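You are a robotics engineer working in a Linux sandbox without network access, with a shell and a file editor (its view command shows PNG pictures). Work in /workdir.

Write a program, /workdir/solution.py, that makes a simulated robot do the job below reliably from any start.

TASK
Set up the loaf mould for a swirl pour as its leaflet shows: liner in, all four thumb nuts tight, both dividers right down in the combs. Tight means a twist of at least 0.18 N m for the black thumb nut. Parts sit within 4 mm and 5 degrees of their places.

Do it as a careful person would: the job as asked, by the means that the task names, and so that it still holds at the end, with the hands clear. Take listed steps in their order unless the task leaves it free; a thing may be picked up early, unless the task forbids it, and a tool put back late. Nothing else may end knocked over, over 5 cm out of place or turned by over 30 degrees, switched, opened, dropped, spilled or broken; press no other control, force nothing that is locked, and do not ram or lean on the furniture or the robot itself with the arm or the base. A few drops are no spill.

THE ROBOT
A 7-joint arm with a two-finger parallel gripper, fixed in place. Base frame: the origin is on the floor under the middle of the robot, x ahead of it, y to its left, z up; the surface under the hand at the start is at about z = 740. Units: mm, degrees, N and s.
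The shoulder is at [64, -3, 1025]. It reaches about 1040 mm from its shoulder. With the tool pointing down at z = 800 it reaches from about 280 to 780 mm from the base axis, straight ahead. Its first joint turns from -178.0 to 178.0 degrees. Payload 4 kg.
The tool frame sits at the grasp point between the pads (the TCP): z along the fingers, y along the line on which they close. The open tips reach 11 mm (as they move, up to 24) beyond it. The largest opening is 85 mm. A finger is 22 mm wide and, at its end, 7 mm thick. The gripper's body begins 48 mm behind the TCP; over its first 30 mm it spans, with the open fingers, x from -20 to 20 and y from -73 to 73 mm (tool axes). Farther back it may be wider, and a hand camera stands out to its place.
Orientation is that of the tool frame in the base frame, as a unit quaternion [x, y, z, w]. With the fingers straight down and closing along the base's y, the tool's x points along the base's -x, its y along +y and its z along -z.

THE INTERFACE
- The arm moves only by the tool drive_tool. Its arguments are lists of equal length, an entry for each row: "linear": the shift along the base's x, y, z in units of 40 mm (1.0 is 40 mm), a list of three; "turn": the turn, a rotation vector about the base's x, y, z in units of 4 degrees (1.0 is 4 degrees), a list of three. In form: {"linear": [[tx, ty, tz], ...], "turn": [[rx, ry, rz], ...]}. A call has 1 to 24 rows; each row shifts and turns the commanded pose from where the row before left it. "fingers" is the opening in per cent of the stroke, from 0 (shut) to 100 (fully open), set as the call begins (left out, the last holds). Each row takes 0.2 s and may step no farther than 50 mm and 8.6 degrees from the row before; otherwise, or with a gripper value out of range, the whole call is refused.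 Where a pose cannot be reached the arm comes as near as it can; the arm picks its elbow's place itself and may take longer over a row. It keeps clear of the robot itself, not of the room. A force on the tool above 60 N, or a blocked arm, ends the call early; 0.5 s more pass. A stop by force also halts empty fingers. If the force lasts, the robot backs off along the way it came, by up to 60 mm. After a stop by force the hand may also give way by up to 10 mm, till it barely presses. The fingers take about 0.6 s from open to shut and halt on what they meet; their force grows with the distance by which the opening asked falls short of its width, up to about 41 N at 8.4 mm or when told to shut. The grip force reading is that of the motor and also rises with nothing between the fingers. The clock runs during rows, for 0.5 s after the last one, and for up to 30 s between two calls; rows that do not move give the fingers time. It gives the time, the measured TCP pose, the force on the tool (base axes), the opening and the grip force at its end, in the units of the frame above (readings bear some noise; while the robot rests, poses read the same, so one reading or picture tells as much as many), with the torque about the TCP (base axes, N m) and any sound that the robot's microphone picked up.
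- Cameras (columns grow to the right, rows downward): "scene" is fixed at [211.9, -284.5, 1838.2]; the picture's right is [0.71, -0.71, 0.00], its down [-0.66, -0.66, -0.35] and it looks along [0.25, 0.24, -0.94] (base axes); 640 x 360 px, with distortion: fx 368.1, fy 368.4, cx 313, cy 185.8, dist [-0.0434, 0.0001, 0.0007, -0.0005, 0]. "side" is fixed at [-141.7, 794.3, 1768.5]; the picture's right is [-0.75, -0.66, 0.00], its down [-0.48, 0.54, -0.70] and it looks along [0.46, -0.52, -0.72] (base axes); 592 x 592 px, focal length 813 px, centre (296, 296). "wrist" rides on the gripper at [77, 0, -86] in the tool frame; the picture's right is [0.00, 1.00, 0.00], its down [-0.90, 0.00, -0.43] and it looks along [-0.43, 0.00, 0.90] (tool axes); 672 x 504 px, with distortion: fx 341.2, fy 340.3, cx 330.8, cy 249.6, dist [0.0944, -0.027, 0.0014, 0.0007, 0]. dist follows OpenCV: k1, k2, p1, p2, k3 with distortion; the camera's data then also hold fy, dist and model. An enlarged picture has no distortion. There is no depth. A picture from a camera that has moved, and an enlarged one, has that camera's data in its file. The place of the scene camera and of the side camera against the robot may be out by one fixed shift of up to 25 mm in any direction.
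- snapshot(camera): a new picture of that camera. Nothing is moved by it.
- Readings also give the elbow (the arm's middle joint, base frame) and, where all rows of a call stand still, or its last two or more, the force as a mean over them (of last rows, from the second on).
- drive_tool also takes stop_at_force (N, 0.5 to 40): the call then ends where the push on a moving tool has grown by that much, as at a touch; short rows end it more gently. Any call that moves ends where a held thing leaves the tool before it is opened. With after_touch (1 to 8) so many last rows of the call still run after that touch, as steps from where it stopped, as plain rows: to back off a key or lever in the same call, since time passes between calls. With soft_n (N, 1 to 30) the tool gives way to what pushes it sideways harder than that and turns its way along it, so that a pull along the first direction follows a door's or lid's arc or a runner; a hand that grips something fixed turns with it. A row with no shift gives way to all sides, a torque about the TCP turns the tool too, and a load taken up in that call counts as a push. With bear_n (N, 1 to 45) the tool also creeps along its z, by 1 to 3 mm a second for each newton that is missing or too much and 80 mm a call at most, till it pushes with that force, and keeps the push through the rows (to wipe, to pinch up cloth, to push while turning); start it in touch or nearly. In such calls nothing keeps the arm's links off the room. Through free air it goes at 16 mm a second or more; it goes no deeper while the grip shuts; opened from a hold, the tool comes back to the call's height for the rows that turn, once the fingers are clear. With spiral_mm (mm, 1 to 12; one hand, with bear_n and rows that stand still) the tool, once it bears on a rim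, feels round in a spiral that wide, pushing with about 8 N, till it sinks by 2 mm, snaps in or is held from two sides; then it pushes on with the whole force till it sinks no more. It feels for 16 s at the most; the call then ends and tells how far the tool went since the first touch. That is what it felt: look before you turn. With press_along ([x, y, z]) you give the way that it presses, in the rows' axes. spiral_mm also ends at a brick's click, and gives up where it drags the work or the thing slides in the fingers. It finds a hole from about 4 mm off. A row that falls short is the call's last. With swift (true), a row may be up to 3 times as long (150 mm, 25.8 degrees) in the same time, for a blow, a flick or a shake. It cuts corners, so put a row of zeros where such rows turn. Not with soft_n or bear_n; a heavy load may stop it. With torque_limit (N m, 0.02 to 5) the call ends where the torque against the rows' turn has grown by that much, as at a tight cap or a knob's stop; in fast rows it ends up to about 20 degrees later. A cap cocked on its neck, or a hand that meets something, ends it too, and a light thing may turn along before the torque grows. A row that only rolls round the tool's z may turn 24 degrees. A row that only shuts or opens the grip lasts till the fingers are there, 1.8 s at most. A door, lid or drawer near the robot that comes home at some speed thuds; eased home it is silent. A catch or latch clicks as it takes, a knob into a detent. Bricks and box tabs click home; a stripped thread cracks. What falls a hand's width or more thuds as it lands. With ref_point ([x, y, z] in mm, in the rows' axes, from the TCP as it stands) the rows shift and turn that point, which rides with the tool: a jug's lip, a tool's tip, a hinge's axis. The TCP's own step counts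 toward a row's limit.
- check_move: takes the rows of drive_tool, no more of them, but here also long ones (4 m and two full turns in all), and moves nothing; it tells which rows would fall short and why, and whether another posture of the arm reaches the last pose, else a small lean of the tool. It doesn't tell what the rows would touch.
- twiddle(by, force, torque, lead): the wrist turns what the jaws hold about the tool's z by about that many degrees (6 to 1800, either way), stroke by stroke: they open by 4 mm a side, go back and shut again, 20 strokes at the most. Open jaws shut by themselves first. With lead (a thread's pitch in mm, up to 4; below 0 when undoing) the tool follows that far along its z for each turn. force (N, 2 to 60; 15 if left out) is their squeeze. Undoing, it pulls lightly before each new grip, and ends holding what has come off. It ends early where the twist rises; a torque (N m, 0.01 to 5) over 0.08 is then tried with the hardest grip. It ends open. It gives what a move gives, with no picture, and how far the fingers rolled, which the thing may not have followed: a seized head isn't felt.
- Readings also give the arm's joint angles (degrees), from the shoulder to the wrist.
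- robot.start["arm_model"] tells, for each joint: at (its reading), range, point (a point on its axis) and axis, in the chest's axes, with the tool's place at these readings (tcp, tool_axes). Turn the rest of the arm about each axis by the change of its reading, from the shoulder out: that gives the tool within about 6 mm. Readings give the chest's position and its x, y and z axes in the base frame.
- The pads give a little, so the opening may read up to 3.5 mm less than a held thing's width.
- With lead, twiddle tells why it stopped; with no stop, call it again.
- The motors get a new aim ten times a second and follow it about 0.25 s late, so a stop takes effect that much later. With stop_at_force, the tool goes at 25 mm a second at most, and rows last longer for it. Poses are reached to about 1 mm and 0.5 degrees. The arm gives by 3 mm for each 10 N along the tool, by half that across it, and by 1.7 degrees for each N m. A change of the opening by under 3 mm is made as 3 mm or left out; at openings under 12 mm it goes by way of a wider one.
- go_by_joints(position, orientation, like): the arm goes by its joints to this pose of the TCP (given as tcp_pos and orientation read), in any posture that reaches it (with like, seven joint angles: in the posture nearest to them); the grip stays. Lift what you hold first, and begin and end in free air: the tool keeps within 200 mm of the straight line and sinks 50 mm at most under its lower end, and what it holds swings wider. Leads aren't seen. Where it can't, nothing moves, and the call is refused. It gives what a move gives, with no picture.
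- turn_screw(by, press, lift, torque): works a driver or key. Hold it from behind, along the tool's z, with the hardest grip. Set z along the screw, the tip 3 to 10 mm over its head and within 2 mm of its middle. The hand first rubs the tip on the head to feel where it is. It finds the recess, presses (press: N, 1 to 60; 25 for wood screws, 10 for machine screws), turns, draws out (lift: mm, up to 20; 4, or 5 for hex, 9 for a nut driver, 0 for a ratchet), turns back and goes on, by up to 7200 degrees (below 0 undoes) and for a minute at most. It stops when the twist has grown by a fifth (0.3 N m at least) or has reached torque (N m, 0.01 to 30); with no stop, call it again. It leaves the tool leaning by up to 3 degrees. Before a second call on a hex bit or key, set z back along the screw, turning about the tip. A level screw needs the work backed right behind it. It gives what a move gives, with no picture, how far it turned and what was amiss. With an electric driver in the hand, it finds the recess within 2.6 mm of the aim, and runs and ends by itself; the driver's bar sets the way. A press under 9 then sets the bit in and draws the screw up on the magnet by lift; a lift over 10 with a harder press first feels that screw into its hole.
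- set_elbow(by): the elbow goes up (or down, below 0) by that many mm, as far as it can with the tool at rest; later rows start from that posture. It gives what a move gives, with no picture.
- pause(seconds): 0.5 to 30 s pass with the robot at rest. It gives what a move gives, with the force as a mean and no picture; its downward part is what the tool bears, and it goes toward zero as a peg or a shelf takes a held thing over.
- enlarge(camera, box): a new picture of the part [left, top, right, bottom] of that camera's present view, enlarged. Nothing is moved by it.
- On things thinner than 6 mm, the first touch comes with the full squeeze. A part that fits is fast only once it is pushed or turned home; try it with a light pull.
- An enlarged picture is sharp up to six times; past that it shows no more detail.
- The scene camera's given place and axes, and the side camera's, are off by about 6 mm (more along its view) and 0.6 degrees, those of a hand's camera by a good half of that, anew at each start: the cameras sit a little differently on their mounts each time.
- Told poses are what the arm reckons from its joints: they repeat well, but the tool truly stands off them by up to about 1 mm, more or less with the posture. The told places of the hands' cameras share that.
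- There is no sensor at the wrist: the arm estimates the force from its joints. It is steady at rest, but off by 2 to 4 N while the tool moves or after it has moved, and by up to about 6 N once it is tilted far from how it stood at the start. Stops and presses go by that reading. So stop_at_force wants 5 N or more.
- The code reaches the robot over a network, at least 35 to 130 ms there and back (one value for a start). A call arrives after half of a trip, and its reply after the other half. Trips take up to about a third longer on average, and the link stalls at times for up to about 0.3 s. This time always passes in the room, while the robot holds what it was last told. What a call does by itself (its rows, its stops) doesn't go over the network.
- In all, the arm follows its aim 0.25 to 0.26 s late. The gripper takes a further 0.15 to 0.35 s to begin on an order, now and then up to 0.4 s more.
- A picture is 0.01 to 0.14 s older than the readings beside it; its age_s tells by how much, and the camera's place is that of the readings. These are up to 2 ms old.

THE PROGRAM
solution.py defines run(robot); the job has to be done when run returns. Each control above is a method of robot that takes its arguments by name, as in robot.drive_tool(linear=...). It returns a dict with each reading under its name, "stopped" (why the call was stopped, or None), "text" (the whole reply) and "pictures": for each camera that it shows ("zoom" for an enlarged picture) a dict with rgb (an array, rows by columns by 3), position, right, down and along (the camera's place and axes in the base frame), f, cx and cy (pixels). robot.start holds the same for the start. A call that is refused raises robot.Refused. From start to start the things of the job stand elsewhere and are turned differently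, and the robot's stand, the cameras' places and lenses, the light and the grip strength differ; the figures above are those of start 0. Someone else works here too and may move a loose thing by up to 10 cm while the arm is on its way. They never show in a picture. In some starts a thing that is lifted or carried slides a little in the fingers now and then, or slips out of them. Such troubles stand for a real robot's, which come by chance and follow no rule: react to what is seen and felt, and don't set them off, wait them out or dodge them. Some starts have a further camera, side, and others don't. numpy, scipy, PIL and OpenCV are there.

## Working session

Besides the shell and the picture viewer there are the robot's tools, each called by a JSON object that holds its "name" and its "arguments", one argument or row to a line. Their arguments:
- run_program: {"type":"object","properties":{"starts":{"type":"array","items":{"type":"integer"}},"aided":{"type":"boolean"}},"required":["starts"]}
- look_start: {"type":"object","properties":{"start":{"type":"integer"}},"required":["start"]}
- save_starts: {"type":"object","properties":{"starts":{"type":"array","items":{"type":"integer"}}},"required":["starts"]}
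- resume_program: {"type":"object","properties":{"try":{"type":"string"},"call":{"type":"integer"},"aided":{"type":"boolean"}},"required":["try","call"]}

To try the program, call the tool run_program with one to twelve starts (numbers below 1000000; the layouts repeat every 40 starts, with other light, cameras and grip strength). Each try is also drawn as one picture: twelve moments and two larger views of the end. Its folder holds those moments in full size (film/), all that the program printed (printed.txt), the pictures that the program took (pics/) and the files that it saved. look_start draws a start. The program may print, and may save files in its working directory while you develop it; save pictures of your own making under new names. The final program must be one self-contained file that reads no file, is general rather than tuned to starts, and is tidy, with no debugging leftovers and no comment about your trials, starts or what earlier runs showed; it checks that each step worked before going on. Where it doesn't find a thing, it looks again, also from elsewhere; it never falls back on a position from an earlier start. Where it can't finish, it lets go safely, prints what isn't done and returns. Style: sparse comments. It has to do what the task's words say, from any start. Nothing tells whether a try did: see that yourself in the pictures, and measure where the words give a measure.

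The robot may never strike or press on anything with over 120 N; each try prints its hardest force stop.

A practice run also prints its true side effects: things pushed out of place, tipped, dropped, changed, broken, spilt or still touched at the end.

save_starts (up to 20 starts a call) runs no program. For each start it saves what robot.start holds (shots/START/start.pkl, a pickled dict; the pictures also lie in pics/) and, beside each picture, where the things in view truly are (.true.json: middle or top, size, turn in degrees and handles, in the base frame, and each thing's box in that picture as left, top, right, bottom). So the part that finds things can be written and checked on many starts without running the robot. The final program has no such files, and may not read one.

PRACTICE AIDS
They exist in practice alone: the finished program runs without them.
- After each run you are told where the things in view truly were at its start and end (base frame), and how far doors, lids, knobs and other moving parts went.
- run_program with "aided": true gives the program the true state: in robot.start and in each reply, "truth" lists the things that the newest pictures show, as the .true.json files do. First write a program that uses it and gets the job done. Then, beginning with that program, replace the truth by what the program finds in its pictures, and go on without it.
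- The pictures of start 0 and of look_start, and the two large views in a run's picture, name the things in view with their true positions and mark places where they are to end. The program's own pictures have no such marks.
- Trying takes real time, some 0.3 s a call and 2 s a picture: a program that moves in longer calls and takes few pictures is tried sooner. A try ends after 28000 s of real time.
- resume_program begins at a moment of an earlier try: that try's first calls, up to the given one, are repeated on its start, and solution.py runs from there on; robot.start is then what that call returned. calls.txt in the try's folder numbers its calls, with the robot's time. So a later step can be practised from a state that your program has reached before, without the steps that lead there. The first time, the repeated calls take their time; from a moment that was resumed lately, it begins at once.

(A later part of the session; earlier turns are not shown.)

```bash
cd /workdir; cat src/cc_seek.py src/d_arm.py src/g_run.py dev.py
```

```text
HUES = {LONG: ((.01, .04), (.16, .25)), SHORT: ((.01, .04), (.16, .25)), LINER: ((.05, -.7), (.6, -.06)),
        COMB: ((.2, -.08), (.9, .09)), DIVIDER: ((-.04, -.05), (.045, .07))}


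def hue_mask(view, shape):
    """Where the picture has the shape's colour, by its shares of red over green and of green over blue."""
    rgb = cv2.GaussianBlur(view.rgb.astype(np.float32), (0, 0), 1) + 3
    hue, (least, most) = -np.diff(rgb) / rgb.sum(2, keepdims=True), HUES[shape]
    return ((hue > least) & (hue < most)).all(2).astype(np.uint8)


def picture_edges(view, mask):
    """The straight edges within a picture's mask, each as the rays to its two ends."""
    lines = []
    for mix, offset in (((.4, .4, .2), 0), ((.7, -.7, 0), 100)):
        grey = np.clip(cv2.GaussianBlur(view.rgb @ np.float32(mix), (0, 0), 0.7) + offset, 0, 255).astype(np.uint8)
        found = cv2.createLineSegmentDetector().detect(grey)[0]
        lines += [] if found is None else list(found.reshape(-1, 2, 2))
    lines = np.array(lines).reshape(-1, 2, 2)
    i, j = lines.mean(1).astype(int).T
    lines = lines[(norm(lines[:, 1] - lines[:, 0]) > 16) & (mask[j, i] > view.hand_mask(3)[j, i])]
    flat = cv2.undistortPoints(((lines - view.centre) / view.f).reshape(-1, 1, 2), np.eye(3), view.dist)
    return np.dstack([flat.reshape(-1, 2, 2), np.ones((len(lines), 2))]) @ view.cam[:3, :3].T


def within(points, solids, margin):
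    out = np.zeros(points.shape[:-1], bool)
    for T, boxes, *_ in solids:
        local = apply(inv(T), points)[..., None, :]
        out |= ((local > boxes[:, 0] - margin) & (local < boxes[:, 1] + margin)).all(-1).any(-1)
    return out


def edges_in_space(views, masks, maps, region, known, count=30):
    """The clearest straight edges (pairs of points) in the region that are no part of the known solids."""
    rays, edges, worths = list(map(picture_edges, views, masks)), [], []
    for i, j in itertools.combinations(range(len(views)), 2):
        eyes = views[i].cam[:3, 3], views[j].cam[:3, 3]
        m, n = (unit(np.cross(r[:, 0], r[:, 1])) for r in (rays[i], rays[j]))
        a, b = np.nonzero(abs(m @ n.T) < 0.99)
        ends = np.concatenate([eye + r * ((plane @ (other - eye))[:, None] / (r * plane[:, None]).sum(2))[..., None]
                               for eye, other, r, plane in ((*eyes, rays[i][a], n[b]), (*eyes[::-1], rays[j][b], m[a]))], 1)
        ends = ends[within(ends, [region], 0).all(1)]
        way = unit(ends[:, 1] - ends[:, 0])
        reach = (ends * way[:, None]).sum(2)
        overlap = np.minimum(reach[:, 1], reach[:, 2:].max(1)) - np.maximum(reach[:, 0], reach[:, 2:].min(1))
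        ends = np.take_along_axis(ends, reach.argsort(1)[:, [0, 3], None], 1)
        keep = (overlap > 12) & (np.ptp(reach, axis=1) < 300)
        points, way = np.linspace(ends[keep, 0], ends[keep, 1], 12, axis=1), way[keep]
        others = [evidence(views[k], maps[k], points, way[:, None])[0] for k in range(len(views)) if k not in (i, j)]
        worth = np.nansum(np.array(others) - 0.25, (0, 2)) * np.sqrt(overlap[keep])
        new = within(points, known, 2.5).mean(1) < 0.7
        edges += list(ends[keep][new])
        worths += list(worth[new])
    best = []
    for k in np.argsort(worths)[::-1]:
        if len(best) < count and worths[k] > 0 and all(min(abs(edges[k] - e).max(), abs(edges[k][::-1] - e).max()) > 5 for e in best):
            best.append(edges[k])
    return best


def poses_along(shape, ends):
    """The poses that lay an edge of the shape along this one, corner to corner."""
    way, length = unit(ends[1] - ends[0]), norm(ends[1] - ends[0])
    rolls, poses = np.array([rx(a) for a in range(0, 360, 3)]), []
    for end, x in zip(ends, (way, -way)):
        y = unit(np.cross(x, (0.01, 0.02, 1)))
        corner = frame(end)
        corner[:3, :3] = np.c_[x, y, np.cross(x, y)]
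        for a, b, m, _ in shape.wire.lines:
            if norm(b - a) > max(length - 6, 50):
                for start, along in ((a, unit(b - a)), (b, unit(a - b))):
                    own = frame(start)
                    own[:3, :3] = np.c_[along, m, np.cross(along, m)]
                    poses.append(corner @ rolls @ inv(own))
    return np.concatenate(poses) if poses else np.zeros((0, 4, 4))


def hue_share(shape, T, views, known):
    """How much of what would show of the shape has its colour."""
    steps = np.array([p for p in itertools.product((0, .15, .4, .6, .85, 1), repeat=3) if sum(u % 1 == 0 for u in p) == 1])
    points, hits = apply(T, np.concatenate([lo + (hi - lo) * steps for lo, hi in shape.boxes])), []
    for view in views:
        pixel = view.project(points)
        solids = known + [(T, shape.boxes, -0.1), (view.hand, hand_boxes(view.gap), 3)]
        i, j = pixel[view.inside(pixel, 2) & ~hidden(points, view.cam[:3, 3], solids)].astype(int).T
        hits += list(hue_mask(view, shape)[j, i])
    return np.count_nonzero(hits) / max(len(hits), 20)


def search_any_way(shape, views, region, known):
    """Fits of the shape, lying any way up, to the edges that the known solids do not account for; the best first."""
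    wire, masks = shape.wire, [cv2.dilate(hue_mask(view, shape), np.ones((7, 7))) for view in views]
    maps = [edge_maps(view) * mask for view, mask in zip(views, masks)]
    ends = edges_in_space(views, masks, maps, region, known)
    t0 = time.time()

    def best(poses, count, marks=slice(None)):
        worth = sum(support(wire, poses, view, m, 0.25, marks) for view, m in zip(views, maps))
        return poses[np.argsort(-worth)[:count]], worth.max()

    found = []
    for edge in ends:
        poses = poses_along(shape, edge)
        corners = np.array(list(itertools.product(*zip(wire.points.min(0), wire.points.max(0)))))
        poses = poses[(poses[:, 2, :3] @ corners.T + poses[:, 2, 3:]).min(1) > TABLE_Z - 12]
        if len(poses):
            poses, _ = best(poses, 150, slice(None, None, len(wire.points) // 30))
            poses, _ = best(poses, 4)
            slides = np.array([frame(unit(edge[1] - edge[0]) * d) for d in np.arange(-60, 61, 2)])
            poses, worth = best((slides[:, None] @ poses).reshape(-1, 4, 4), 1)
            found.append((worth, poses[0]))
    middle, tried, fits = frame((wire.points.min(0) + wire.points.max(0)) / 2), [], []
    for _, T in sorted(found, key=lambda f: -f[0]):
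        if len(tried) < 7 and all(norm((T @ middle - other)[:3, 3]) > 6 for other in tried):
            tried.append(T @ middle)
            turned = [T @ middle @ turn @ inv(middle) for turn in (SAME, rx(180), ry(180), rz(180))]
            fits += [Fit([(wire, SAME)], P, views, (4, 3, 3, 3, 2, 2), known, (5, 3, 2, 1.5)) for P in turned]
    DBG[:] = [ends, sorted(found, key=lambda f: -f[0]), time.time() - t0]
    return sorted((fit for fit in fits if hue_share(shape, fit.T, views, known) > 0.7), key=lambda fit: -fit.worth)

# ---------------------------------------------------------------- moving

class Trouble(Exception):
    """A step cannot be done."""


class Slipped(Exception):
    """The held part has left the fingers."""


class Askew(Exception):
    """The held part sits so badly in the fingers that it has to be taken afresh."""


def pointing_down(p, yaw, pitch=0.0):
    return frame(p) @ rz(yaw) @ rx(180) @ ry(pitch)


def slant(hand):
    return 180 - tilt_of(hand)


class Arm:
    def __init__(self, robot):
        self.robot = robot
        model = robot.start['arm_model']
        joints = np.array(model['point'])
        self.shoulder = np.array(robot.start['chest position']) + (*joints[0, :2], joints[1, 2])
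        self.upper, self.fore = norm(joints[3] - joints[1]), norm(joints[5] - joints[3])
        self.wrist = norm(model['tcp'] - joints[5])
        self.mend, self.bias, self.least_gap = np.eye(4), np.zeros(3), 0
        self.take(robot.start)
        self.lens = View(robot.snapshot(camera='wrist')['pictures']['wrist'], self.gap, self.mend)

    def take(self, reply):
        self.reply, self.stopped, self.resting = reply, reply['stopped'], False
        self.pose = frame(reply['tcp_pos'] + self.bias)
        self.pose[:3, :3] = Rotation.from_quat(reply['orientation']).as_matrix()
        self.gap = reply['finger_gap']
        if self.least_gap and (self.gap < self.least_gap or 'left the tool' in (self.stopped or '')):
            self.least_gap = 0
            raise Slipped

    def pause(self, seconds=0.5):
        self.take(self.robot.pause(seconds=seconds))
        self.resting = True

    def look(self, point=None):
        """A picture from the hand; with a point, enlarged to about 4 px a millimetre there."""
        if not self.resting:
            self.pause()
        if point is None:
            picture = self.robot.snapshot(camera='wrist')['pictures']['wrist']
        else:
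            camera, full = self.pose @ MOUNT @ self.mend, np.array(self.lens.rgb.shape[1::-1])
            half = full / 2 * min(self.lens.f[0] / 4 / apply(inv(camera), point)[2], 0.9)
            middle = np.clip(self.lens.project(point, camera), half, full - half)
            part = np.r_[middle - half, middle + half].astype(int).tolist()
            picture = self.robot.enlarge(camera='wrist', box=part)['pictures']['zoom']
        view = View(picture, self.gap, self.mend)
        self.pose, self.bias = view.hand, view.hand[:3, 3] - self.reply['tcp_pos']
        return view

    def posture(self, T):
        """Joint angles with the elbow on top, or None out of reach."""
        d = apply(T, (0, 0, -self.wrist)) - self.shoulder
        length, a, b = norm(d), self.upper, self.fore
        if not abs(a - b) < length < a + b:
            return None
        j1 = np.degrees(np.arctan2(d[1], d[0]))
        j2 = np.degrees(np.arccos(d[2] / length) - np.arccos((a * a + length ** 2 - b * b) / (2 * a * length)))
        j4 = np.degrees(np.arccos((length ** 2 - a * a - b * b) / (2 * a * b)))
        R = inv(rz(j1) @ ry(j2 + j4)) @ T
        j5, j7 = -np.degrees(np.arctan2(R[1, 2], R[0, 2])), 180 - np.degrees(np.arctan2(R[2, 1], -R[2, 0]))
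        return np.array([j1, j2, 0, j4, j5, tilt_of(R), wrap(j7)])

    def reaches(self, T):
        j = self.posture(T)
        return j is not None and 24 < j[3] < 138 and abs(j[4]) < 100 and 14 < j[5] < 112 and abs(j[6]) < 168

    def drawn_in(self, T):
        """T, or the nearest pose toward the shoulder that the stretched arm still reaches."""
        d = apply(T, (0, 0, -self.wrist)) - self.shoulder
        room = np.sqrt(max((self.upper + self.fore - 18) ** 2 - d[2] ** 2, 0))
        return shift(*(-unit(d[:2]) * max(norm(d[:2]) - room, 0)), 0) @ T

    def heading(self, T):
        j = self.posture(self.drawn_in(T))
        return j[0] + j[4] * np.cos(np.radians(j[5])) + j[6]

    def rows(self, poses, **options):
        for first in range(0, len(poses), 24):
            steps = list(zip([self.pose] + poses[first:first + 23], poses[first:first + 24]))
            self.take(self.robot.drive_tool(linear=[((b - a)[:3, 3] / 40).tolist() for a, b in steps],
                                            turn=[(turn_of(b @ inv(a)) / 4).tolist() for a, b in steps], **options))
            if self.stopped:
                return

    def line(self, a, b, step):
        spin = self.heading(b) - self.heading(a)
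        rest = turn_of(rz(-spin) @ b @ inv(a))
        count = int(max(norm((b - a)[:3, 3]) / step, (abs(spin) + norm(rest)) / 8)) + 1
        return [at(rz(spin * u) @ frame(turn=rest * u) @ a, (a + (b - a) * u)[:3, 3])
                for u in np.arange(1, count + 1) / count]

    def go(self, *waypoints, step=40.0, **options):
        poses = [self.pose]
        for T in waypoints:
            poses += self.line(poses[-1], T, step)
        self.rows(poses[1:], **options)

    def swing(self, T):
        """A free move by the joints, which also brings the elbow back on top."""
        for P in (T, self.drawn_in(shift(0, 0, 80) @ T)):
            try:
                return self.take(self.robot.go_by_joints(
                    position=P[:3, 3].tolist(), orientation=Rotation.from_matrix(P[:3, :3]).as_quat().tolist(),
                    like=self.posture(P).tolist()))
            except self.robot.Refused as e:
                log('REFUSED', e)
                continue
        self.go(T)

    def rise(self, by):
        self.go(self.drawn_in(shift(0, 0, by) @ self.pose), step=15)

    def bear(self, force, rows, **options):
        self.rows([self.pose] * rows, bear_n=force, press_along=[0, 0, -1], **options)

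    def open_to(self, gap):
        self.least_gap = 0
        self.rows([self.pose], fingers=float(np.clip(gap / 0.85, 0, 100)))

    def shut_on(self, width):
        """Shuts the fingers; True if a thing of this width is between them."""
        self.open_to(0)
        if abs(self.gap - width) < min(2.5, 0.6 * width):
            self.least_gap = max(width - 5, 0.35 * width)
        return self.least_gap > 0


# ---------------------------------------------------------------- the leaflet's steps

def run(robot):
    robot = Spy(robot)
    job = Job(robot)
    nuts = Nuts(job)
    steps = [('finding the base', job.survey),
             ('first long wall', lambda: job.long_wall(-1)), ('second long wall', lambda: job.long_wall(1)),
             ('first short wall', lambda: job.short_wall(-1)), ('second short wall', lambda: job.short_wall(1)),
             ('liner', job.liner),
             ('first comb', lambda: job.comb(-1)), ('second comb', lambda: job.comb(1)),
             ('first two thumb nuts', lambda: nuts.clamp(-1)), ('last two thumb nuts', lambda: nuts.clamp(1)),
             ('first divider', lambda: job.divider(-1)), ('second divider', lambda: job.divider(1))]
    resume(job, steps)
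    try:
        while steps:
            steps[0][1]()
            steps.pop(0)
        print('The mould is set up.')
    except (Trouble, robot.Refused) as trouble:
        log('TROUBLE', trouble)
        print(f'Stopped: {trouble}. Not done: {", ".join(name for name, _ in steps)}.')
    try:
        if job.held:
            job.put_back()
    except Slipped:
        print('The part in the hand slipped out.')
    job.arm.rise(max(1000 - job.arm.pose[2, 3], 0))

import pickle, time, os, sys
np.set_printoptions(precision=2,suppress=True,linewidth=200)
_L=open('log.txt','w'); _T0=time.time(); _N=[0]; _V=[]
def log(*a):
    print(f'{time.time()-_T0:5.0f} #{_N[0]}',*a,file=_L); _L.flush()
def pz(T): return f'[{T[0,3]:.2f} {T[1,3]:.2f} {T[2,3]:.2f} y{yaw_of(T):.2f} t{tilt_of(T):.2f}]'
def p6(T): return f'{T[:3,3]}{turn_of(T)}'
class Spy:
    def __init__(s,r): s._r=r; s.start=r.start; s.Refused=r.Refused; s.truth=r.start.get('truth'); s.quiet=False
    def __getattr__(s,n):
        f=getattr(s._r,n)
        def g(**kw):
            r=f(**kw); _N[0]+=1
            if 'truth' in r: s.truth=r['truth']
            if 'tcp_pos' in r and n not in('snapshot','enlarge'):
                k={a:b for a,b in kw.items() if a not in('linear','turn','position','orientation','like')}
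                d=np.sum(kw['linear'],0)*40 if 'linear' in kw else ''
                extra=[l for l in r['text'].split('\n') if not l.startswith(('t:','tcp_pos','orientation','wrist_force','moment','finger_gap','grip_force','joint','elbow','chest'))]
                extra=[l for l in extra if not l.startswith('mean force')]
                if n!='pause' or extra: log('   .',n[:5],len(kw.get('linear',[])),d,k,'t',r['t'],'p',*r['tcp_pos'],'F',*r['wrist_force'],'M',*r['moment'],'g',r['finger_gap'],r['grip_force'],'j',*np.round(r['joint angles']).astype(int),*[e[:60] for e in extra])
            return r
        return g
_look=Arm.look
def look(s,box=None):
    v=_look(s,box); v.n=_N[0]
    pickle.dump({k:x for k,x in v.__dict__.items() if k!='rgb'},open(f'view{v.n:04d}.pkl','wb'))
    return v
Arm.look=look
SH={s.name:s for s in (BASE,LONG,SHORT,LINER,COMB,DIVIDER,NUT)}
def save(j,tag):
    st=dict(mend=j.arm.mend,bias=j.arm.bias,base=j.base,top=j.top,placed=[(s.name,T) for s,T in j.placed],held=j.held and j.held.name,grip=j.grip,n=_N[0],vacant=j.vacant,source=j.source)
    pickle.dump(st,open(f'st_{tag}.pkl','wb')); log('SAVE',tag,_N[0])
def restore(j,f):
    st=pickle.load(open(f,'rb')); j.arm.mend,j.arm.bias,j.base,j.grip=st['mend'],st['bias'],st['base'],st['grip']
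    j.top=st.get('top',760.); j.vacant=st.get('vacant'); j.source=st.get('source'); j.placed=[(SH[n],T) for n,T in st['placed']]; j.held=SH.get(st['held']); _N[0]=st['n']; j.arm.take(j.arm.reply)
def draw(fit,name,scale=2):
    ims={}
    for view,pts,pix,nor in fit.marks:
        im=ims.setdefault(id(view),cv2.resize(view.rgb[...,::-1],None,fx=scale,fy=scale,interpolation=cv2.INTER_CUBIC))
        q=view.project(apply(fit.T,pts)); r=((q-pix)*nor).sum(1)
        for a,e in zip(q,r): cv2.circle(im,tuple(np.rint(((a+.5)*scale-.5)*16).astype(int).tolist()),24,(0,255,0) if abs(e)<.8 else (0,0,255),-1,cv2.LINE_AA,4)
    for k,im in enumerate(ims.values()): cv2.imwrite(f'{name}_{k}.jpg',im)
def pf(f): return f'{pz(f.T)} sh{f.share:.2f}/{f.by_edge:.2f}/{f.seen} sg{f.sigma}'

NAMES={'long wall':'long mould','short wall':'short mould','liner':'liner','comb':'comb','divider':'divider','thumb nut':'nut'}
def held_truth(j,T,shape=None):
    shape=shape or j.held; tr=j.arm.robot.truth
    if not tr: return ''
    th=tr['things'] if isinstance(tr,dict) else tr
    c=apply(T,(0,-14.5 if shape.name=='comb' else 0,-shape.size[2]/2))
    th=[x for x in th if NAMES[shape.name] in x['name']]
    if not th: return 'TRUTH none'
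    x=min(th,key=lambda x:norm(np.array(x['centre'])-c))
    return f"TRUTH {np.round(T[:3,:3].T@(np.array(x['centre'])-c),1)} tilt {x['tilt']}/{tilt_of(T):.1f} yaw {x['yaw']}"
def resume(j,steps):
    if os.path.exists('/workdir/resume.pkl'):
        restore(j,'/workdir/resume.pkl'); n=len(j.placed)
        del steps[:{9:9,11:10,12:11}.get(n,n+1)]
```

```bash
cd /workdir; cat src/e_job.py
```

```text
# ---------------------------------------------------------------- the mould

CLEAR_Z = 885.0
LEFT, MIDDLE, RIGHT = 260, -60, -390
ON_TABLE = (3, 3, .3, .05, .05, 1)


class Way:
    """How a kind of part is taken and set in: heights are over its seat, slides (x, z, pitch) within the jaws."""

    def __init__(self, side, point, width, depth, opening, entry, engaged, slides, drop=0, ledge=0,
                 pitches=(0,), turns=(0, 180)):
        self.side, self.point, self.width, self.depth, self.opening = side, point, width, depth, opening
        self.entry, self.engaged, self.drop, self.ledge = entry, engaged, drop, ledge
        self.slides, self.pitches, self.turns = slides, pitches, turns

    def grasps(self):
        for pitch in self.pitches:
            lean = np.radians(abs(pitch))
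            height = tip_reach(self.width) * np.cos(lean) + 11 * np.sin(lean) - self.depth
            for flip in (0, 180):
                yield shift(0, self.point[1], 0) @ rz(flip) @ pointing_down((self.point[0], 0, height), 0, pitch)


ROUGH = ((0, -3, 3, -6, 6), (0, -4, -8), (0, -5, 5))
WAYS = {LONG: Way(LEFT, (45, 0), 12, 20, 24, 8, 5.5, (np.arange(-8.4, 8.5, 1.2), [0], [0]), ledge=22, turns=(0,)),
        SHORT: Way(LEFT, (-5, 0), 12, 20, 24, 69, 62,
                   (np.arange(-12, 12.1, 0.5), range(-16, 17), np.r_[-24:-10, -10:10:0.5, 10:25])),
        LINER: Way(RIGHT, (40, 33.9), 9.2, 11, 24, 69, 62, ROUGH, drop=9),
        COMB: Way(RIGHT, (0, -14.5), 51, 11, 66, 28, 2, ROUGH, turns=(0,), pitches=(0, -10, 10, -20, 20, -30, 30, 40, 48)),
        DIVIDER: Way(LEFT, (45, 0), 3, 15, 16, 80, 8, (np.arange(-12, 12.1, 0.5), range(-2, 3), np.arange(-2, 2.1, 0.5)), ledge=10)}


class Job:
    def __init__(self, robot):
        self.arm = Arm(robot)
        self.base, self.top, self.placed = None, TABLE_Z + 20, []
        self.held, self.grip, self.source = None, SAME, None
        self.vacant = None

    def mould(self):
        return [(BASE, SAME)] + self.placed

    def solids(self):
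        return [(self.base @ rel, shape.boxes, 0.0) for shape, rel in self.mould()]

    def in_mould(self, point):
        return (abs(apply(inv(self.base), point)[:2]) < (165, 75)).all()

    def travel(self, T):
        """Up, across and down; with small things or none in the hand, across by the joints."""
        arm = self.arm
        askew = abs(arm.reply['joint angles'][2]) > 15 and self.held in (None, NUT)
        if askew or norm((T - arm.pose)[:2, 3]) > 15 or norm(turn_of(T @ inv(arm.pose))) > 20:
            z = CLEAR_Z + (75 if self.held in (None, NUT) else max(self.held.size[2], 25))
            z += 40 * (max(slant(arm.pose), slant(T)) > 34)
            up, over = [arm.drawn_in(at(P, (*P[:2, 3], max(P[2, 3], z)))) for P in (arm.pose, T)]
            if self.held not in (None, NUT):
                return arm.go(up, over, T)
            if norm((up - arm.pose)[:3, 3]) > 5:
                arm.go(up)
            arm.swing(over)
        if norm((T - arm.pose)[:3, 3]) > 2 or norm(turn_of(T @ inv(arm.pose))) > 2:
            arm.go(T)

    def overlook(self, y, count=2):
        views = []
        for x, aside, pitch in ((560, 30, 22), (380, -30, 18), (420, 30, 0), (490, -50, 24))[:count]:
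            self.travel(self.arm.drawn_in(pointing_down((x, y + aside, 1090), 0, pitch)))
            views.append(self.arm.look())
        return views

    def survey(self):
        """Finds the bare base and calibrates the hand camera on it."""
        arm = self.arm
        for x, aside in ((440, 0), (400, 80), (480, -80)):
            self.travel(pointing_down((x, MIDDLE + aside, 1150), 0, 25.5))
            views = [arm.look()]
            _, base = search(BASE, views, self.top, (500, MIDDLE), 250, np.arange(0, 180, 1.5), 1)[0]
            fit = Fit([(BASE, SAME)], base, views, (5, 5, 5, .3, .3, 2))
            log('base', pf(fit))
            if fit.share < 0.4:
                continue
            for y, z, yaw, pitch in ((70, 200, 90, 0), (0, 150, 90, 30), (110, 200, 0, 0), (-110, 200, 0, 0),
                                     (0, 150, -90, 30), (-70, 200, -90, 0)):
                self.travel(arm.drawn_in(pointing_down(fit.T[:3, 3] + (0, y, z), yaw, pitch)))
                views.append(arm.look())
            mend, base, share = calibrate(views, fit.T)
            log('cal', p6(mend), pz(base), share)
            if share > 0.75:
                arm.mend, self.base, self.top = mend, base, base[2, 3]
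                return
        raise Trouble('the base is not in sight')

    def check_mould(self, views, others=()):
        """Takes the mould's pose afresh; False if it is not about where it was."""
        for widths in (WIDTHS, (20, 12) + WIDTHS):
            fit = Fit(self.mould(), level(self.base, self.top), views, ON_TABLE, others, widths)
            log('  mould', p6(inv(self.base) @ fit.T), f'{fit.share:.2f}/{fit.seen}')
            draw(fit, f'm{_N[0]}')
            if fit.share > 0.4:
                self.base = fit.T
                return True
        return False

    def find_mould(self):
        for count in (2, 4):
            views = self.overlook(self.base[1, 3], count)
            yaws = yaw_of(self.base) + np.arange(-60, 60, 1.5)
            known = self.base
            for _, self.base in search(BASE, views, self.top, known[:2, 3], 160, yaws, 2):
                if self.check_mould(views):
                    return
            self.base = known
        raise Trouble('the mould is not in sight')

    def find(self, shape):
        """The pose of a loose part; of those that show about equally well, the nearest."""
        way = WAYS[shape]
        for y, count in ((way.side, 2), (MIDDLE, 2), (way.side, 4), (LEFT + RIGHT - way.side, 2)):
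            views, found = self.overlook(y, count), []
            yaws = np.arange(0, 360 / len(way.turns), 1.5)
            for ground in (BOARD.size[2], 0):
                for score, T in search(shape, views, self.top - 20 + ground + shape.size[2], (520, y), 290, yaws, 5):
                    fit = Fit([(shape, SAME)], T, views, (3, 3, .7, .3, .3, 1.5), self.solids())
                    log('  cand', shape.name, ground, f'{score:.2f}', pf(fit))
                    if fit.share > 0.5 and score * fit.share > 0.3 and not self.in_mould(T[:3, 3]):
                        found.append((score * fit.share ** 3, fit.T))
                if found:
                    good = [T for worth, T in found if worth > 0.7 * max(f[0] for f in found)]
                    return min(good, key=lambda T: norm(T[:3, 3] - self.arm.shoulder))
        raise Trouble(f'no {shape.name} in sight')

    def plan(self, shape, T, goal, turns):
        """The grasp, and the part's turn at its goal, that suit the arm best; None if there is none."""
        arm, options = self.arm, []
        for grasp in WAYS[shape].grasps():
            for turn in turns:
                poses = [T @ grasp, goal @ rz(turn) @ grasp]
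                if all(arm.reaches(P) and arm.reaches(shift(0, 0, 40) @ P) for P in poses):
                    cost = sum(abs(arm.posture(P)[6]) for P in poses) + 30 * tilt_of(grasp @ rx(180))
                    options.append((cost, grasp, rz(turn)))
        return min(options, key=lambda o: o[0])[1:] if options else None

    def take(self, shape, T, grasp):
        arm, way = self.arm, WAYS[shape]
        self.travel(arm.drawn_in(shift(0, 0, 70) @ T @ grasp))
        fit = Fit([(shape, SAME)], T, [arm.look()], (3, 3, .3, .2, .2, 1), self.solids(), (10, 4, 2, 1.5))
        log('hover', shape.name, pf(fit))
        draw(fit, f'f{_N[0]}')
        if fit.share < 0.5:
            return False
        arm.open_to(way.opening)
        arm.go(shift(0, 0, way.depth + 10) @ fit.T @ grasp)
        arm.go(fit.T @ grasp, stop_at_force=10)
        if not arm.stopped and arm.shut_on(way.width):
            self.held, self.grip, self.source = shape, inv(grasp), arm.pose
            if shape is LINER and self.vacant is None:
                self.vacant = level(fit.T, fit.T[2, 3] - shape.size[2])
            arm.rise(30)
            return True
        self.let_go(way.opening)
        return False

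    def let_go(self, opening):
        self.arm.open_to(opening)
        self.held = None
        self.arm.go(self.arm.pose @ shift(0, 0, -30), step=12)

    def lay_down(self, hand, opening):
        self.travel(shift(0, 0, 25) @ hand)
        self.arm.go(hand, stop_at_force=10, step=4)
        self.let_go(opening)

    def put_back(self):
        """Lowers the held part to where it came from and lets it settle between the fingers."""
        self.travel(shift(0, 0, 60) @ self.source)
        self.arm.go(shift(0, 0, -5) @ self.source, stop_at_force=10, step=4)
        self.arm.open_to(self.arm.gap + 4)
        self.let_go(self.arm.gap + 9)

    def fetch(self, shape, place, T=None):
        """Takes the part, by way of the liner's vacant spot if it lies too far; gives its place as it is held."""
        way = WAYS[shape]
        for _ in range(6):
            T = self.find(shape) if T is None else T
            direct = self.plan(shape, T, self.base @ place, way.turns)
            if direct:
                if self.take(shape, T, direct[0]):
                    return place @ direct[1]
            else:
                spot = None if self.vacant is None else self.vacant @ shift(0, 0, shape.size[2])
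                nearer = spot is not None and self.plan(shape, T, spot, (0, 180))
                if not nearer:
                    raise Trouble(f'the {shape.name} is out of reach')
                if self.take(shape, T, nearer[0]):
                    self.lay_down(spot @ nearer[1] @ nearer[0], way.opening)
            T = None
        raise Trouble(f'could not take the {shape.name}')

    def size_up(self):
        """Looks how the part sits in the fingers and where the mould is; False if the mould has been moved."""
        arm, shape, way = self.arm, self.held, WAYS[self.held]
        views, stand = [arm.look()], arm.pose
        if shape in (SHORT, DIVIDER):
            for side in (-1, 1):
                arm.go(stand @ shift(7 * side, 3 * side, 0), stop_at_force=10)
                views.append(arm.look())
            seen = [view.from_hand() for view in views]
            slid = slide_of(shape.wire, self.grip, seen, way.slides)
            part = Fit([(shape.wire, SAME)], slid, seen, (.5, .1, .2, .1, .2, .3), widths=(2.5, 2, 1.5))
        else:
            sigma, widths = ((1, .3, .1, .1, .05, .3), (2.5, 2, 1.5)) if way.ledge else ((1, .3, .7, 1, 1.5, .3), WIDTHS)
            fits = [Fit([(shape, SAME)], self.grip @ shift(x, 0, z) @ ry(pitch), [views[0].from_hand()], sigma, (), widths)
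                    for x, z, pitch in itertools.product(*way.slides)]
            part = max(fits, key=lambda fit: fit.worth - 0.3 * norm((fit.T - self.grip)[:3, 3]))
        self.grip = part.T
        log('size', shape.name, 'grip', p6(rx(180) @ self.grip), f'{part.share:.2f}/{part.by_edge:.2f}/{part.seen}', held_truth(self, arm.pose @ part.T))
        draw(part, f'h{_N[0]}')
        if shape in (SHORT, DIVIDER) and (part.share < 0.6 or slant(self.grip) > 15):
            raise Askew
        return self.check_mould(views, [(view.hand @ part.T, shape.boxes, 1) for view in views])

    def above(self, place, height):
        return self.base @ shift(0, 0, height) @ place @ inv(self.grip)

    def height(self, place):
        return (inv(self.base) @ self.arm.pose @ self.grip)[2, 3] - place[2, 3]

    def level_off(self, place):
        """Rests the held slab on the ledge beside its slot, which undoes any sag and tells how low it hangs."""
        arm, way = self.arm, WAYS[self.held]
        ledge = shift(0, -np.sign(place[1, 3]) * way.ledge, 0) @ place
        arm.go(self.above(ledge, self.height(place)))
        arm.go(self.above(ledge, way.entry - 10), stop_at_force=8, step=4)
        log('ledge', self.height(place) - way.entry)
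        if arm.stopped:
            part = arm.pose @ self.grip
            part = part @ ry(np.degrees(np.arcsin(part[2, 0])))
            self.grip = inv(arm.pose) @ shift(0, 0, way.entry - self.height(place)) @ part
        arm.go(self.above(ledge, way.entry + 6))

    def hook_in(self, place):
        """Lowers one corner of a divider into its comb and slides it home there, which leaves the other all the play."""
        end, entry = np.sign(self.grip[0, 0]), WAYS[DIVIDER].entry
        pivot = shift(end * DIVIDER.size[0] / 2, 0, 15 - DIVIDER.size[2])
        poses = [self.above(place @ shift(end * x, 0, 0) @ pivot @ ry(end * tilt) @ inv(pivot), entry + z)
                 for x, z, tilt in ((-3, 4, 5), (-3, -15, 5), (2, -15, 5), (2.2, -15, 3), (2.4, -15, 1),
                                    (2.5, -15, -1), (0.7, -20, 0))]
        self.arm.go(poses[0], step=4)
        self.arm.go(*poses[1:], step=2, stop_at_force=12)

    def set_in(self, place):
        arm, way = self.arm, WAYS[self.held]
        over_rods = ROD_TOP + 20 + self.held.size[2] - place[2, 3]
        for _ in range(4):
            self.travel(self.above(place, max(way.entry + 45, over_rods)))
            if not (self.check_mould([arm.look()], [(arm.pose @ self.grip, self.held.boxes, 4)]) if way.ledge else self.size_up()):
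                self.find_mould()
                continue
            if way.ledge:
                self.level_off(place)
            arm.go(self.above(place, way.entry + 6), stop_at_force=12)
            if not self.size_up():
                continue
            log('REL', p6(inv(self.base @ place) @ arm.pose @ self.grip))
            if self.held is DIVIDER:
                self.hook_in(place)
            else:
                arm.go(self.above(place, way.entry + 4))
            if not arm.stopped:
                arm.go(self.above(place, way.drop or -2), stop_at_force=8, step=4)
            log('height', self.height(place))
            before = np.inf
            while self.held is not DIVIDER and way.engaged < self.height(place) < before - 2:
                before = self.height(place)
                arm.bear(12, 3, spiral_mm=3 if before > way.entry - 3 else 2)
                log('height spiral', self.height(place))
            if self.height(place) < way.engaged:
                if self.height(place) > way.drop + 2:
                    arm.bear(18, 20)
                    log('height push', self.height(place))
                return
            if self.held in (SHORT, LONG):
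                break
        raise Askew

    def examine(self, shape, place):
        """The fit of a part that is about in its place, seen from two sides."""
        arm, views = self.arm, []
        stand = at(arm.pose, (*arm.pose[:2, 3], self.top + place[2, 3] + 100))
        for side in (-65, 65):
            arm.go(arm.drawn_in(at(stand, (*arm.pose[:2, 3], stand[2, 3]))), arm.drawn_in(stand @ shift(0, side, 0)), fingers=100)
            views.append(arm.look())
        if not self.check_mould(views, [(self.base @ place, shape.boxes, 1)]):
            return None
        fits = [Fit([(shape, SAME)], self.base @ shift(0, 0, z) @ place, views, (1.5, 1.5, 2, .7, .7, .5), self.solids())
                for z in (0, 5, 10, 20)]
        fit = max(fits, key=lambda f: round(f.share * 5))
        log('placed', shape.name, p6(inv(self.base @ place) @ fit.T), pf(fit), held_truth(self, fit.T, shape))
        draw(fit, f'p{_N[0]}')
        return fit if fit.share > 0.5 else None

    def fit_part(self, shape, place):
        way, T = WAYS[shape], None
        for _ in range(5):
            try:
                place = self.fetch(shape, place, T)
                save(self, f'held{len(self.placed)}')
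                try:
                    self.set_in(place)
                except Askew:
                    log('ASKEW')
                    self.put_back()
                    T = None
                    continue
            except Slipped:
                log('SLIPPED', shape.name)
                self.held, T = None, None
                self.arm.pause(2)
                continue
            self.let_go(way.opening)
            fit = self.examine(shape, place)
            T = fit and fit.T
            if fit and norm(apply(T, shape.points) - apply(self.base @ place, shape.points)).max() < 3:
                self.placed.append((shape, level(inv(self.base) @ T, place[2, 3])))
                save(self, f'done{len(self.placed)}')
                return
        raise Trouble(f'the {shape.name} does not stay in its place')

    def spanning(self, shape, local, near, z):
        """The level place whose x runs between the two points of the placed shapes that lie nearest to `near`."""
        points = np.concatenate([apply(rel, local) for s, rel in self.placed if s is shape])
        a, b = (points[norm(points[:, :2] - n).argmin()] for n in near)
        return shift(*(a + b)[:2] / 2, z) @ rz(np.degrees(np.arctan2(*(b - a)[1::-1])))

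    def long_wall(self, side):
        self.fit_part(LONG, shift(0, side * WALL_Y, WALL_TOP) @ rz(90 + 90 * side))

    def short_wall(self, end):
        self.fit_part(SHORT, self.spanning(LONG, [(-DADO_X, 2, 0), (DADO_X, 2, 0)],
                                           [(end * DADO_X, -WALL_Y), (end * DADO_X, WALL_Y)], WALL_TOP))

    def liner(self):
        self.fit_part(LINER, shift(0, 0, LINER.size[2]))

    def comb(self, end):
        self.fit_part(COMB, shift(end * (ROD_X + 0.2), 0, WALL_TOP + COMB.size[2]) @ rz(-90 * end))

    def divider(self, side):
        self.fit_part(DIVIDER, self.spanning(COMB, [(-10, -28, 0), (10, -28, 0)],
                                             [(-107, 10 * side), (107, 10 * side)], 3 + DIVIDER.size[2]))
```

```bash
cd /workdir; cat src/f_nuts.py
```

```text
# ---------------------------------------------------------------- the thumb nuts

KNOB = (0, 0, -5)
NUT_WIDTH, NUT_OPENING = 27.5, 37
NUT_SEAT = WALL_TOP + COMB.size[2] + NUT.size[2]
NUT_TRAVEL = ROD_TOP + NUT.size[2] - NUT_SEAT
THREAD = 6.0
SNUG, TIGHT = 0.1, 0.32


def nut_grasp(spin=15, lean=0, depth=5, aside=0):
    """The hand on two flats of the knob, leaning about the line between them."""
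    return frame(KNOB) @ pointing_down((0, 0, 0), spin, lean) @ shift(aside, 0, depth - tip_reach(NUT_WIDTH))


class Nuts:
    def __init__(self, job):
        self.job, self.arm = job, job.arm
        self.spots, self.board = [], None

    def seat(self, rod):
        return shift(*rod, NUT_SEAT)

    def scout(self, y):
        job = self.job
        views = job.overlook(y, 4)
        if y == RIGHT:
            _, T = search(BOARD, views, job.top - 20 + BOARD.size[2], (500, y), 200, np.arange(0, 180, 2), 1)[0]
            fit = Fit([(BOARD, SAME)], T, views, (3, 3, .3, .1, .1, 2), job.solids())
            log('board', pf(fit))
            self.board = fit.T
        self.spots = [p for p in dark_spots(views, (520, y), 340) if not job.in_mould(p)]
        log('spots', *self.spots, DBG[1][:7])

    def inspect(self, point):
        """The pose of the nut at about this point, from two sides; None if there is none."""
        arm, views = self.arm, []
        outward = rz(np.degrees(np.arctan2(*(point - arm.shoulder)[1::-1])))
        stands = []
        for side in (-100, 100):
            poses = [frame(point) @ outward @ pointing_down((x, side, 155), 0, 25.5) for x in range(-32, -200, -25)]
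            stands.append(next((T for T in poses if arm.reaches(T) and self.room(T) > 10), arm.drawn_in(poses[-1])))
        for T in sorted(stands, key=lambda T: norm((T - arm.pose)[:3, 3])):
            self.job.travel(T)
            views.append(arm.look(point))
        for middle in [point] + dark_spots(views, point[:2], 70)[:1]:
            fit = search_nut(views, middle, (11, 11, 11))
            log('nut', middle, pf(fit))
            draw(fit, f'n{_N[0]}', 1)
            if fit.share > 0.7 and fit.seen > 40:
                return fit.T
        return None

    def find(self):
        for y in (None, RIGHT, MIDDLE, LEFT, RIGHT):
            if y is not None:
                self.scout(y)
            while self.spots:
                T = self.inspect(self.spots.pop(0))
                if T is not None:
                    return T
                if y is None:
                    break
        raise Trouble('no thumb nut in sight')

    def room(self, hand):
        """How far the hand keeps off everything known, with its jaws open or on a nut."""
        job = self.job
        middle = frame(self.board[:3, 3])
        table, wall, leaflet = shift(0, 0, job.top - 20), middle @ shift(0, -285, 0), middle @ shift(215, 0, 0)
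        things = job.solids() + [(self.board, BOARD.boxes), (table, SLAB), (wall @ rx(-90), SLAB), (leaflet @ ry(-66), SLAB)]
        things += [(frame(p), np.array([box((-14, 14), (-14, 14), (-20, 10))])) for p in self.spots]
        ours = hand, np.concatenate([hand_boxes(NUT_OPENING), hand_boxes(NUT_WIDTH), CAMERA_AND_WRIST])
        return min(clearance(ours, thing) for thing in things)

    def workable(self, hand):
        return all(self.arm.reaches(P) for P in (hand, hand @ shift(0, 0, -30), shift(0, 0, 40) @ hand))

    def on_rod(self, grip, rod):
        """The best place on the rod for a nut so held, or None."""
        places = [self.seat(rod) @ rz(yaw) for yaw in range(0, 360, 30)]
        hands = [(self.job.base @ place @ inv(grip), place) for place in places]
        good = [(abs(self.arm.posture(hand)[4]) + abs(self.arm.posture(hand)[6]), place) for hand, place in hands
                if slant(hand) < 34 and self.workable(hand) and self.room(hand) > 0]
        return min(good, key=lambda g: g[0])[1] if good else None

    def pitches(self, grip):
        """(cost, pitch) of the hand that lay a nut so held down upright, on its side or, failing that, on its top."""
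        options = []
        for pitch in np.arange(-35, 66, 2.5):
            tilt = tilt_of(pointing_down((0, 0, 0), 0, pitch) @ grip)
            if tilt < 18:
                options.append((100 + 1.5 * tilt + abs(pitch), pitch))
            elif abs(tilt - 90) < 3 or tilt > 177:
                options.append((3 * tilt + abs(pitch), pitch))
        return sorted(options)

    def on_board(self, grip):
        """The hand's pose that lays a nut so held down better on the board, or None."""
        arm = self.arm
        spots = [self.board[:3, 3] + (x, y, 0) for x in (-100, -40, 20) for y in (20, -30)]
        spots = [p for p in spots if all(norm((p - other)[:2]) > 60 for other in self.spots)]
        spots.sort(key=lambda p: abs(norm((p - arm.shoulder)[:2]) - 500))
        for _, pitch in self.pitches(grip)[:3]:
            for spot in spots:
                hands = []
                for yaw in range(-180, 180, 20):
                    hand = pointing_down(spot, yaw, pitch)
                    low = apply(hand @ grip, NUT.points)[:, 2].min()
                    hand = shift(*(spot - apply(hand @ grip, KNOB))[:2], spot[2] - low + 0.3) @ hand
                    if self.workable(hand):
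                        hands.append((abs(arm.posture(hand)[6]), hand))
                for _, hand in sorted(hands, key=lambda h: h[0]):
                    hand = shift(0, 0, np.clip(0.5 - self.room(hand), 0, 2.5)) @ hand
                    if self.room(hand) > 0.4:
                        return hand
        return None

    def plan(self, T, rod):
        """The grasp that brings the nut onto the rod, or else closest to upright."""
        options = []
        for lean in np.arange(-180, 180, 7.5):
            laid = self.pitches(inv(nut_grasp(lean=lean)))
            if not laid:
                continue
            onward = 2 * abs(lean) if abs(lean) <= 30 else laid[0][0]
            for spin in range(15, 360, 30):
                hand = T @ nut_grasp(spin, lean)
                if slant(hand) < 56 and self.workable(hand):
                    cost = onward + slant(hand) + 0.15 * abs(self.arm.posture(hand)[6])
                    options += [(cost + 8 * (5 - depth) + 3 * abs(aside), (spin, lean, depth, aside))
                                for depth in (5, 3, 1) for aside in (0, -4, 4, -7, 7)]
        for margin in (1.5, 0.3, -1):
            for _, how in sorted(options):
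                grasp = nut_grasp(*how)
                if all(self.room(T @ grasp @ shift(0, 0, back)) > margin for back in (0, -15)):
                    if self.on_rod(inv(grasp), rod) is not None or self.on_board(inv(grasp)) is not None:
                        log('plan', np.array(how), margin, f'slant {slant(T @ grasp):.0f}', self.arm.posture(T @ grasp).round())
                        return grasp
        raise Trouble('a thumb nut is out of reach')

    def sight(self, T, sigma, solids=()):
        """The fit of a nut that is expected at T, in a close picture."""
        view = self.arm.look(apply(T, KNOB))
        fits = [Fit([(NUT, SAME)], T @ shift(0, 0, z) @ rz(spin), [view], sigma, solids, (8, 4, 2, 2))
                for spin in (0, -10, 10) for z in (0, -2, 2)]
        fit = max(fits, key=lambda f: round(f.share, 1))
        draw(fit, f's{_N[0]}', 1)
        return fit

    def take(self, T, grasp):
        job, arm = self.job, self.arm
        job.travel(T @ grasp @ shift(0, 0, -30))
        arm.open_to(NUT_OPENING + 12)
        fit = self.sight(T, (2, 2, 1, 1, 1, 5))
        log('hover', p6(inv(T) @ fit.T), pf(fit))
        if fit.share < 0.6:
            return False
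        T = frame((fit.T - T)[:3, 3] * (1, 1, 0)) @ T
        arm.go(T @ grasp @ shift(0, 0, -15), fingers=NUT_OPENING / 0.85)
        arm.go(T @ grasp, stop_at_force=10)
        if not arm.shut_on(NUT_WIDTH - 0.5):
            job.let_go(NUT_OPENING)
            return False
        job.held, job.grip, job.source = NUT, inv(arm.pose) @ T, T
        arm.rise(30)
        self.in_hand()
        return True

    def in_hand(self):
        """Measures how the nut sits in the fingers."""
        job, arm = self.job, self.arm
        fit = self.sight(arm.pose @ job.grip, (2, 2, 2, 3, 3, 8))
        log('held', p6(inv(arm.pose @ job.grip) @ fit.T), pf(fit), held_truth(job, fit.T))
        if fit.share > 0.6:
            job.grip = inv(arm.pose) @ fit.T

    def turn_over(self):
        job = self.job
        hand = self.on_board(job.grip)
        if hand is None:
            raise Trouble('no room to turn a thumb nut over')
        log('lay', f'slant {slant(hand):.0f} tilt {tilt_of(hand @ job.grip):.0f}', self.arm.posture(hand))
        job.lay_down(hand, NUT_OPENING)
        self.spots.insert(0, np.r_[apply(hand @ job.grip, KNOB)[:2], TABLE_Z + 19])

    def slip_on(self, place):
        """Slips the held nut over its rod, down to where the thread begins."""
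        job, arm = self.job, self.arm
        for _ in range(5):
            job.travel(job.above(place, NUT_TRAVEL + 15))
            self.in_hand()
            if not job.check_mould([arm.look()]):
                job.find_mould()
                continue
            arm.go(job.above(place, NUT_TRAVEL + 5), stop_at_force=10)
            self.in_hand()
            job.check_mould([arm.look()])
            log('REL', p6(inv(job.base @ place) @ arm.pose @ job.grip))
            arm.go(job.above(place, NUT_TRAVEL + 3))
            arm.go(job.above(place, 3), stop_at_force=6, step=2)
            log('height', job.height(place))
            if job.height(place) > NUT_TRAVEL - 5:
                arm.bear(8, 3, spiral_mm=3)
                log('height spiral', job.height(place))
            self.in_hand()
            if job.height(place) < NUT_TRAVEL - 5:
                return job.let_go(NUT_OPENING)
        raise Trouble('a thumb nut does not go over its rod')

    def put_on(self, rod):
        for _ in range(9):
            try:
                T = self.find()
                if self.take(T, self.plan(T, rod)):
                    place = self.on_rod(self.job.grip, rod)
                    if place is not None:
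                        return self.slip_on(place)
                    self.turn_over()
            except Slipped:
                log('SLIPPED nut')
                self.job.held, self.spots = None, []
                self.arm.pause(2)
        raise Trouble('could not put a thumb nut on')

    def measure(self, rod, height):
        """The pose in the mould of the nut on this rod, expected at this height over its seat; None if it is not there."""
        job, arm = self.job, self.arm
        for _ in range(2):
            seat = job.base @ self.seat(rod)
            outward = np.degrees(np.arctan2(*(seat[:3, 3] - arm.shoulder)[1::-1]))
            T = shift(*seat[:2, 3], seat[2, 3] + height) @ rz(outward + 30)
            job.travel(T @ nut_grasp() @ shift(0, 0, -30))
            if job.check_mould([arm.look()]):
                break
            job.find_mould()
        seat = job.base @ self.seat(rod)
        fit = self.sight(at(T, seat[:3, 3] + (0, 0, height)), (.3, .3, 2, 1, 1, 8))
        log('on rod', rod, (fit.T - seat)[:3, 3], pf(fit), held_truth(job, fit.T, NUT))
        return level(inv(job.base) @ fit.T, NUT_SEAT + (fit.T - seat)[2, 3]) if fit.share > 0.6 else None

    def turn(self, nut, degrees, torque):
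        """Turns the nut down; gives how far the fingers rolled and whether the torque was reached."""
        arm, rolled, reached = self.arm, 0, False
        if not 0 < arm.gap - NUT_OPENING + 2 < 8:
            arm.open_to(NUT_OPENING)
        arm.go(self.job.base @ nut @ nut_grasp(depth=6.5), stop_at_force=12)
        for _ in range(6):
            reply = arm.robot.twiddle(by=float(np.clip(degrees - rolled, 6, 1800)), force=15, torque=torque, lead=1.0)
            arm.take(reply)
            rolled, reached = rolled + reply['fingers rolled'], 'torque' in (reply['stopped'] or '')
            log('turned', f'{degrees:.0f}', torque, reply['fingers rolled'], reply['strokes'], reply['stopped'])
            if reached or rolled > degrees - 30:
                break
        arm.rise(30)
        return rolled, reached

    def run_down(self, rod):
        for _ in range(3):
            self.put_on(rod)
            nut = self.measure(rod, THREAD + 0.5)
            if nut is not None:
                return self.turn(nut, 360 * (THREAD - 0.5), SNUG)
        raise Trouble('a thumb nut does not stay on its rod')

    def tighten(self, rod, torque):
        """Turns the nut until it resists with this torque; gives how far it turned."""
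        nut = self.measure(rod, 0.5)
        if nut is None:
            raise Trouble('a thumb nut is not down on its comb')
        rolled, reached = self.turn(nut, 1800, torque)
        if not reached:
            raise Trouble('a thumb nut does not get tight')
        return rolled

    def clamp(self, end):
        """Runs both nuts of a comb down before tightening either, since one alone would tip the comb."""
        job = self.job
        rods = [rod for rod in RODS if rod[0] * end > 0]
        for rod in rods:
            self.run_down(rod)
        save(job, f'down{end}')
        self.tighten(rods[1], SNUG)
        for k in range(6):
            if self.tighten(rods[k % 2], TIGHT) < 40 and k > 1:
                break
        for rod in rods:
            nut = self.measure(rod, 0)
            if nut is None or nut[2, 3] > NUT_SEAT + 2:
                raise Trouble('a thumb nut is not down on its comb')
            job.placed.append((NUT, nut))
        index = next(k for k, (shape, rel) in enumerate(job.placed) if shape is COMB and rel[0, 3] * end > 0)
        _, place = job.placed.pop(index)
        job.travel(self.arm.drawn_in(at(self.arm.pose, apply(job.base @ place, (0, -15, 100)))))
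        fit = job.examine(COMB, place)
        job.placed.insert(index, (COMB, level(inv(job.base) @ fit.T, place[2, 3]) if fit else place))
        save(job, f'done{len(job.placed)}')
```

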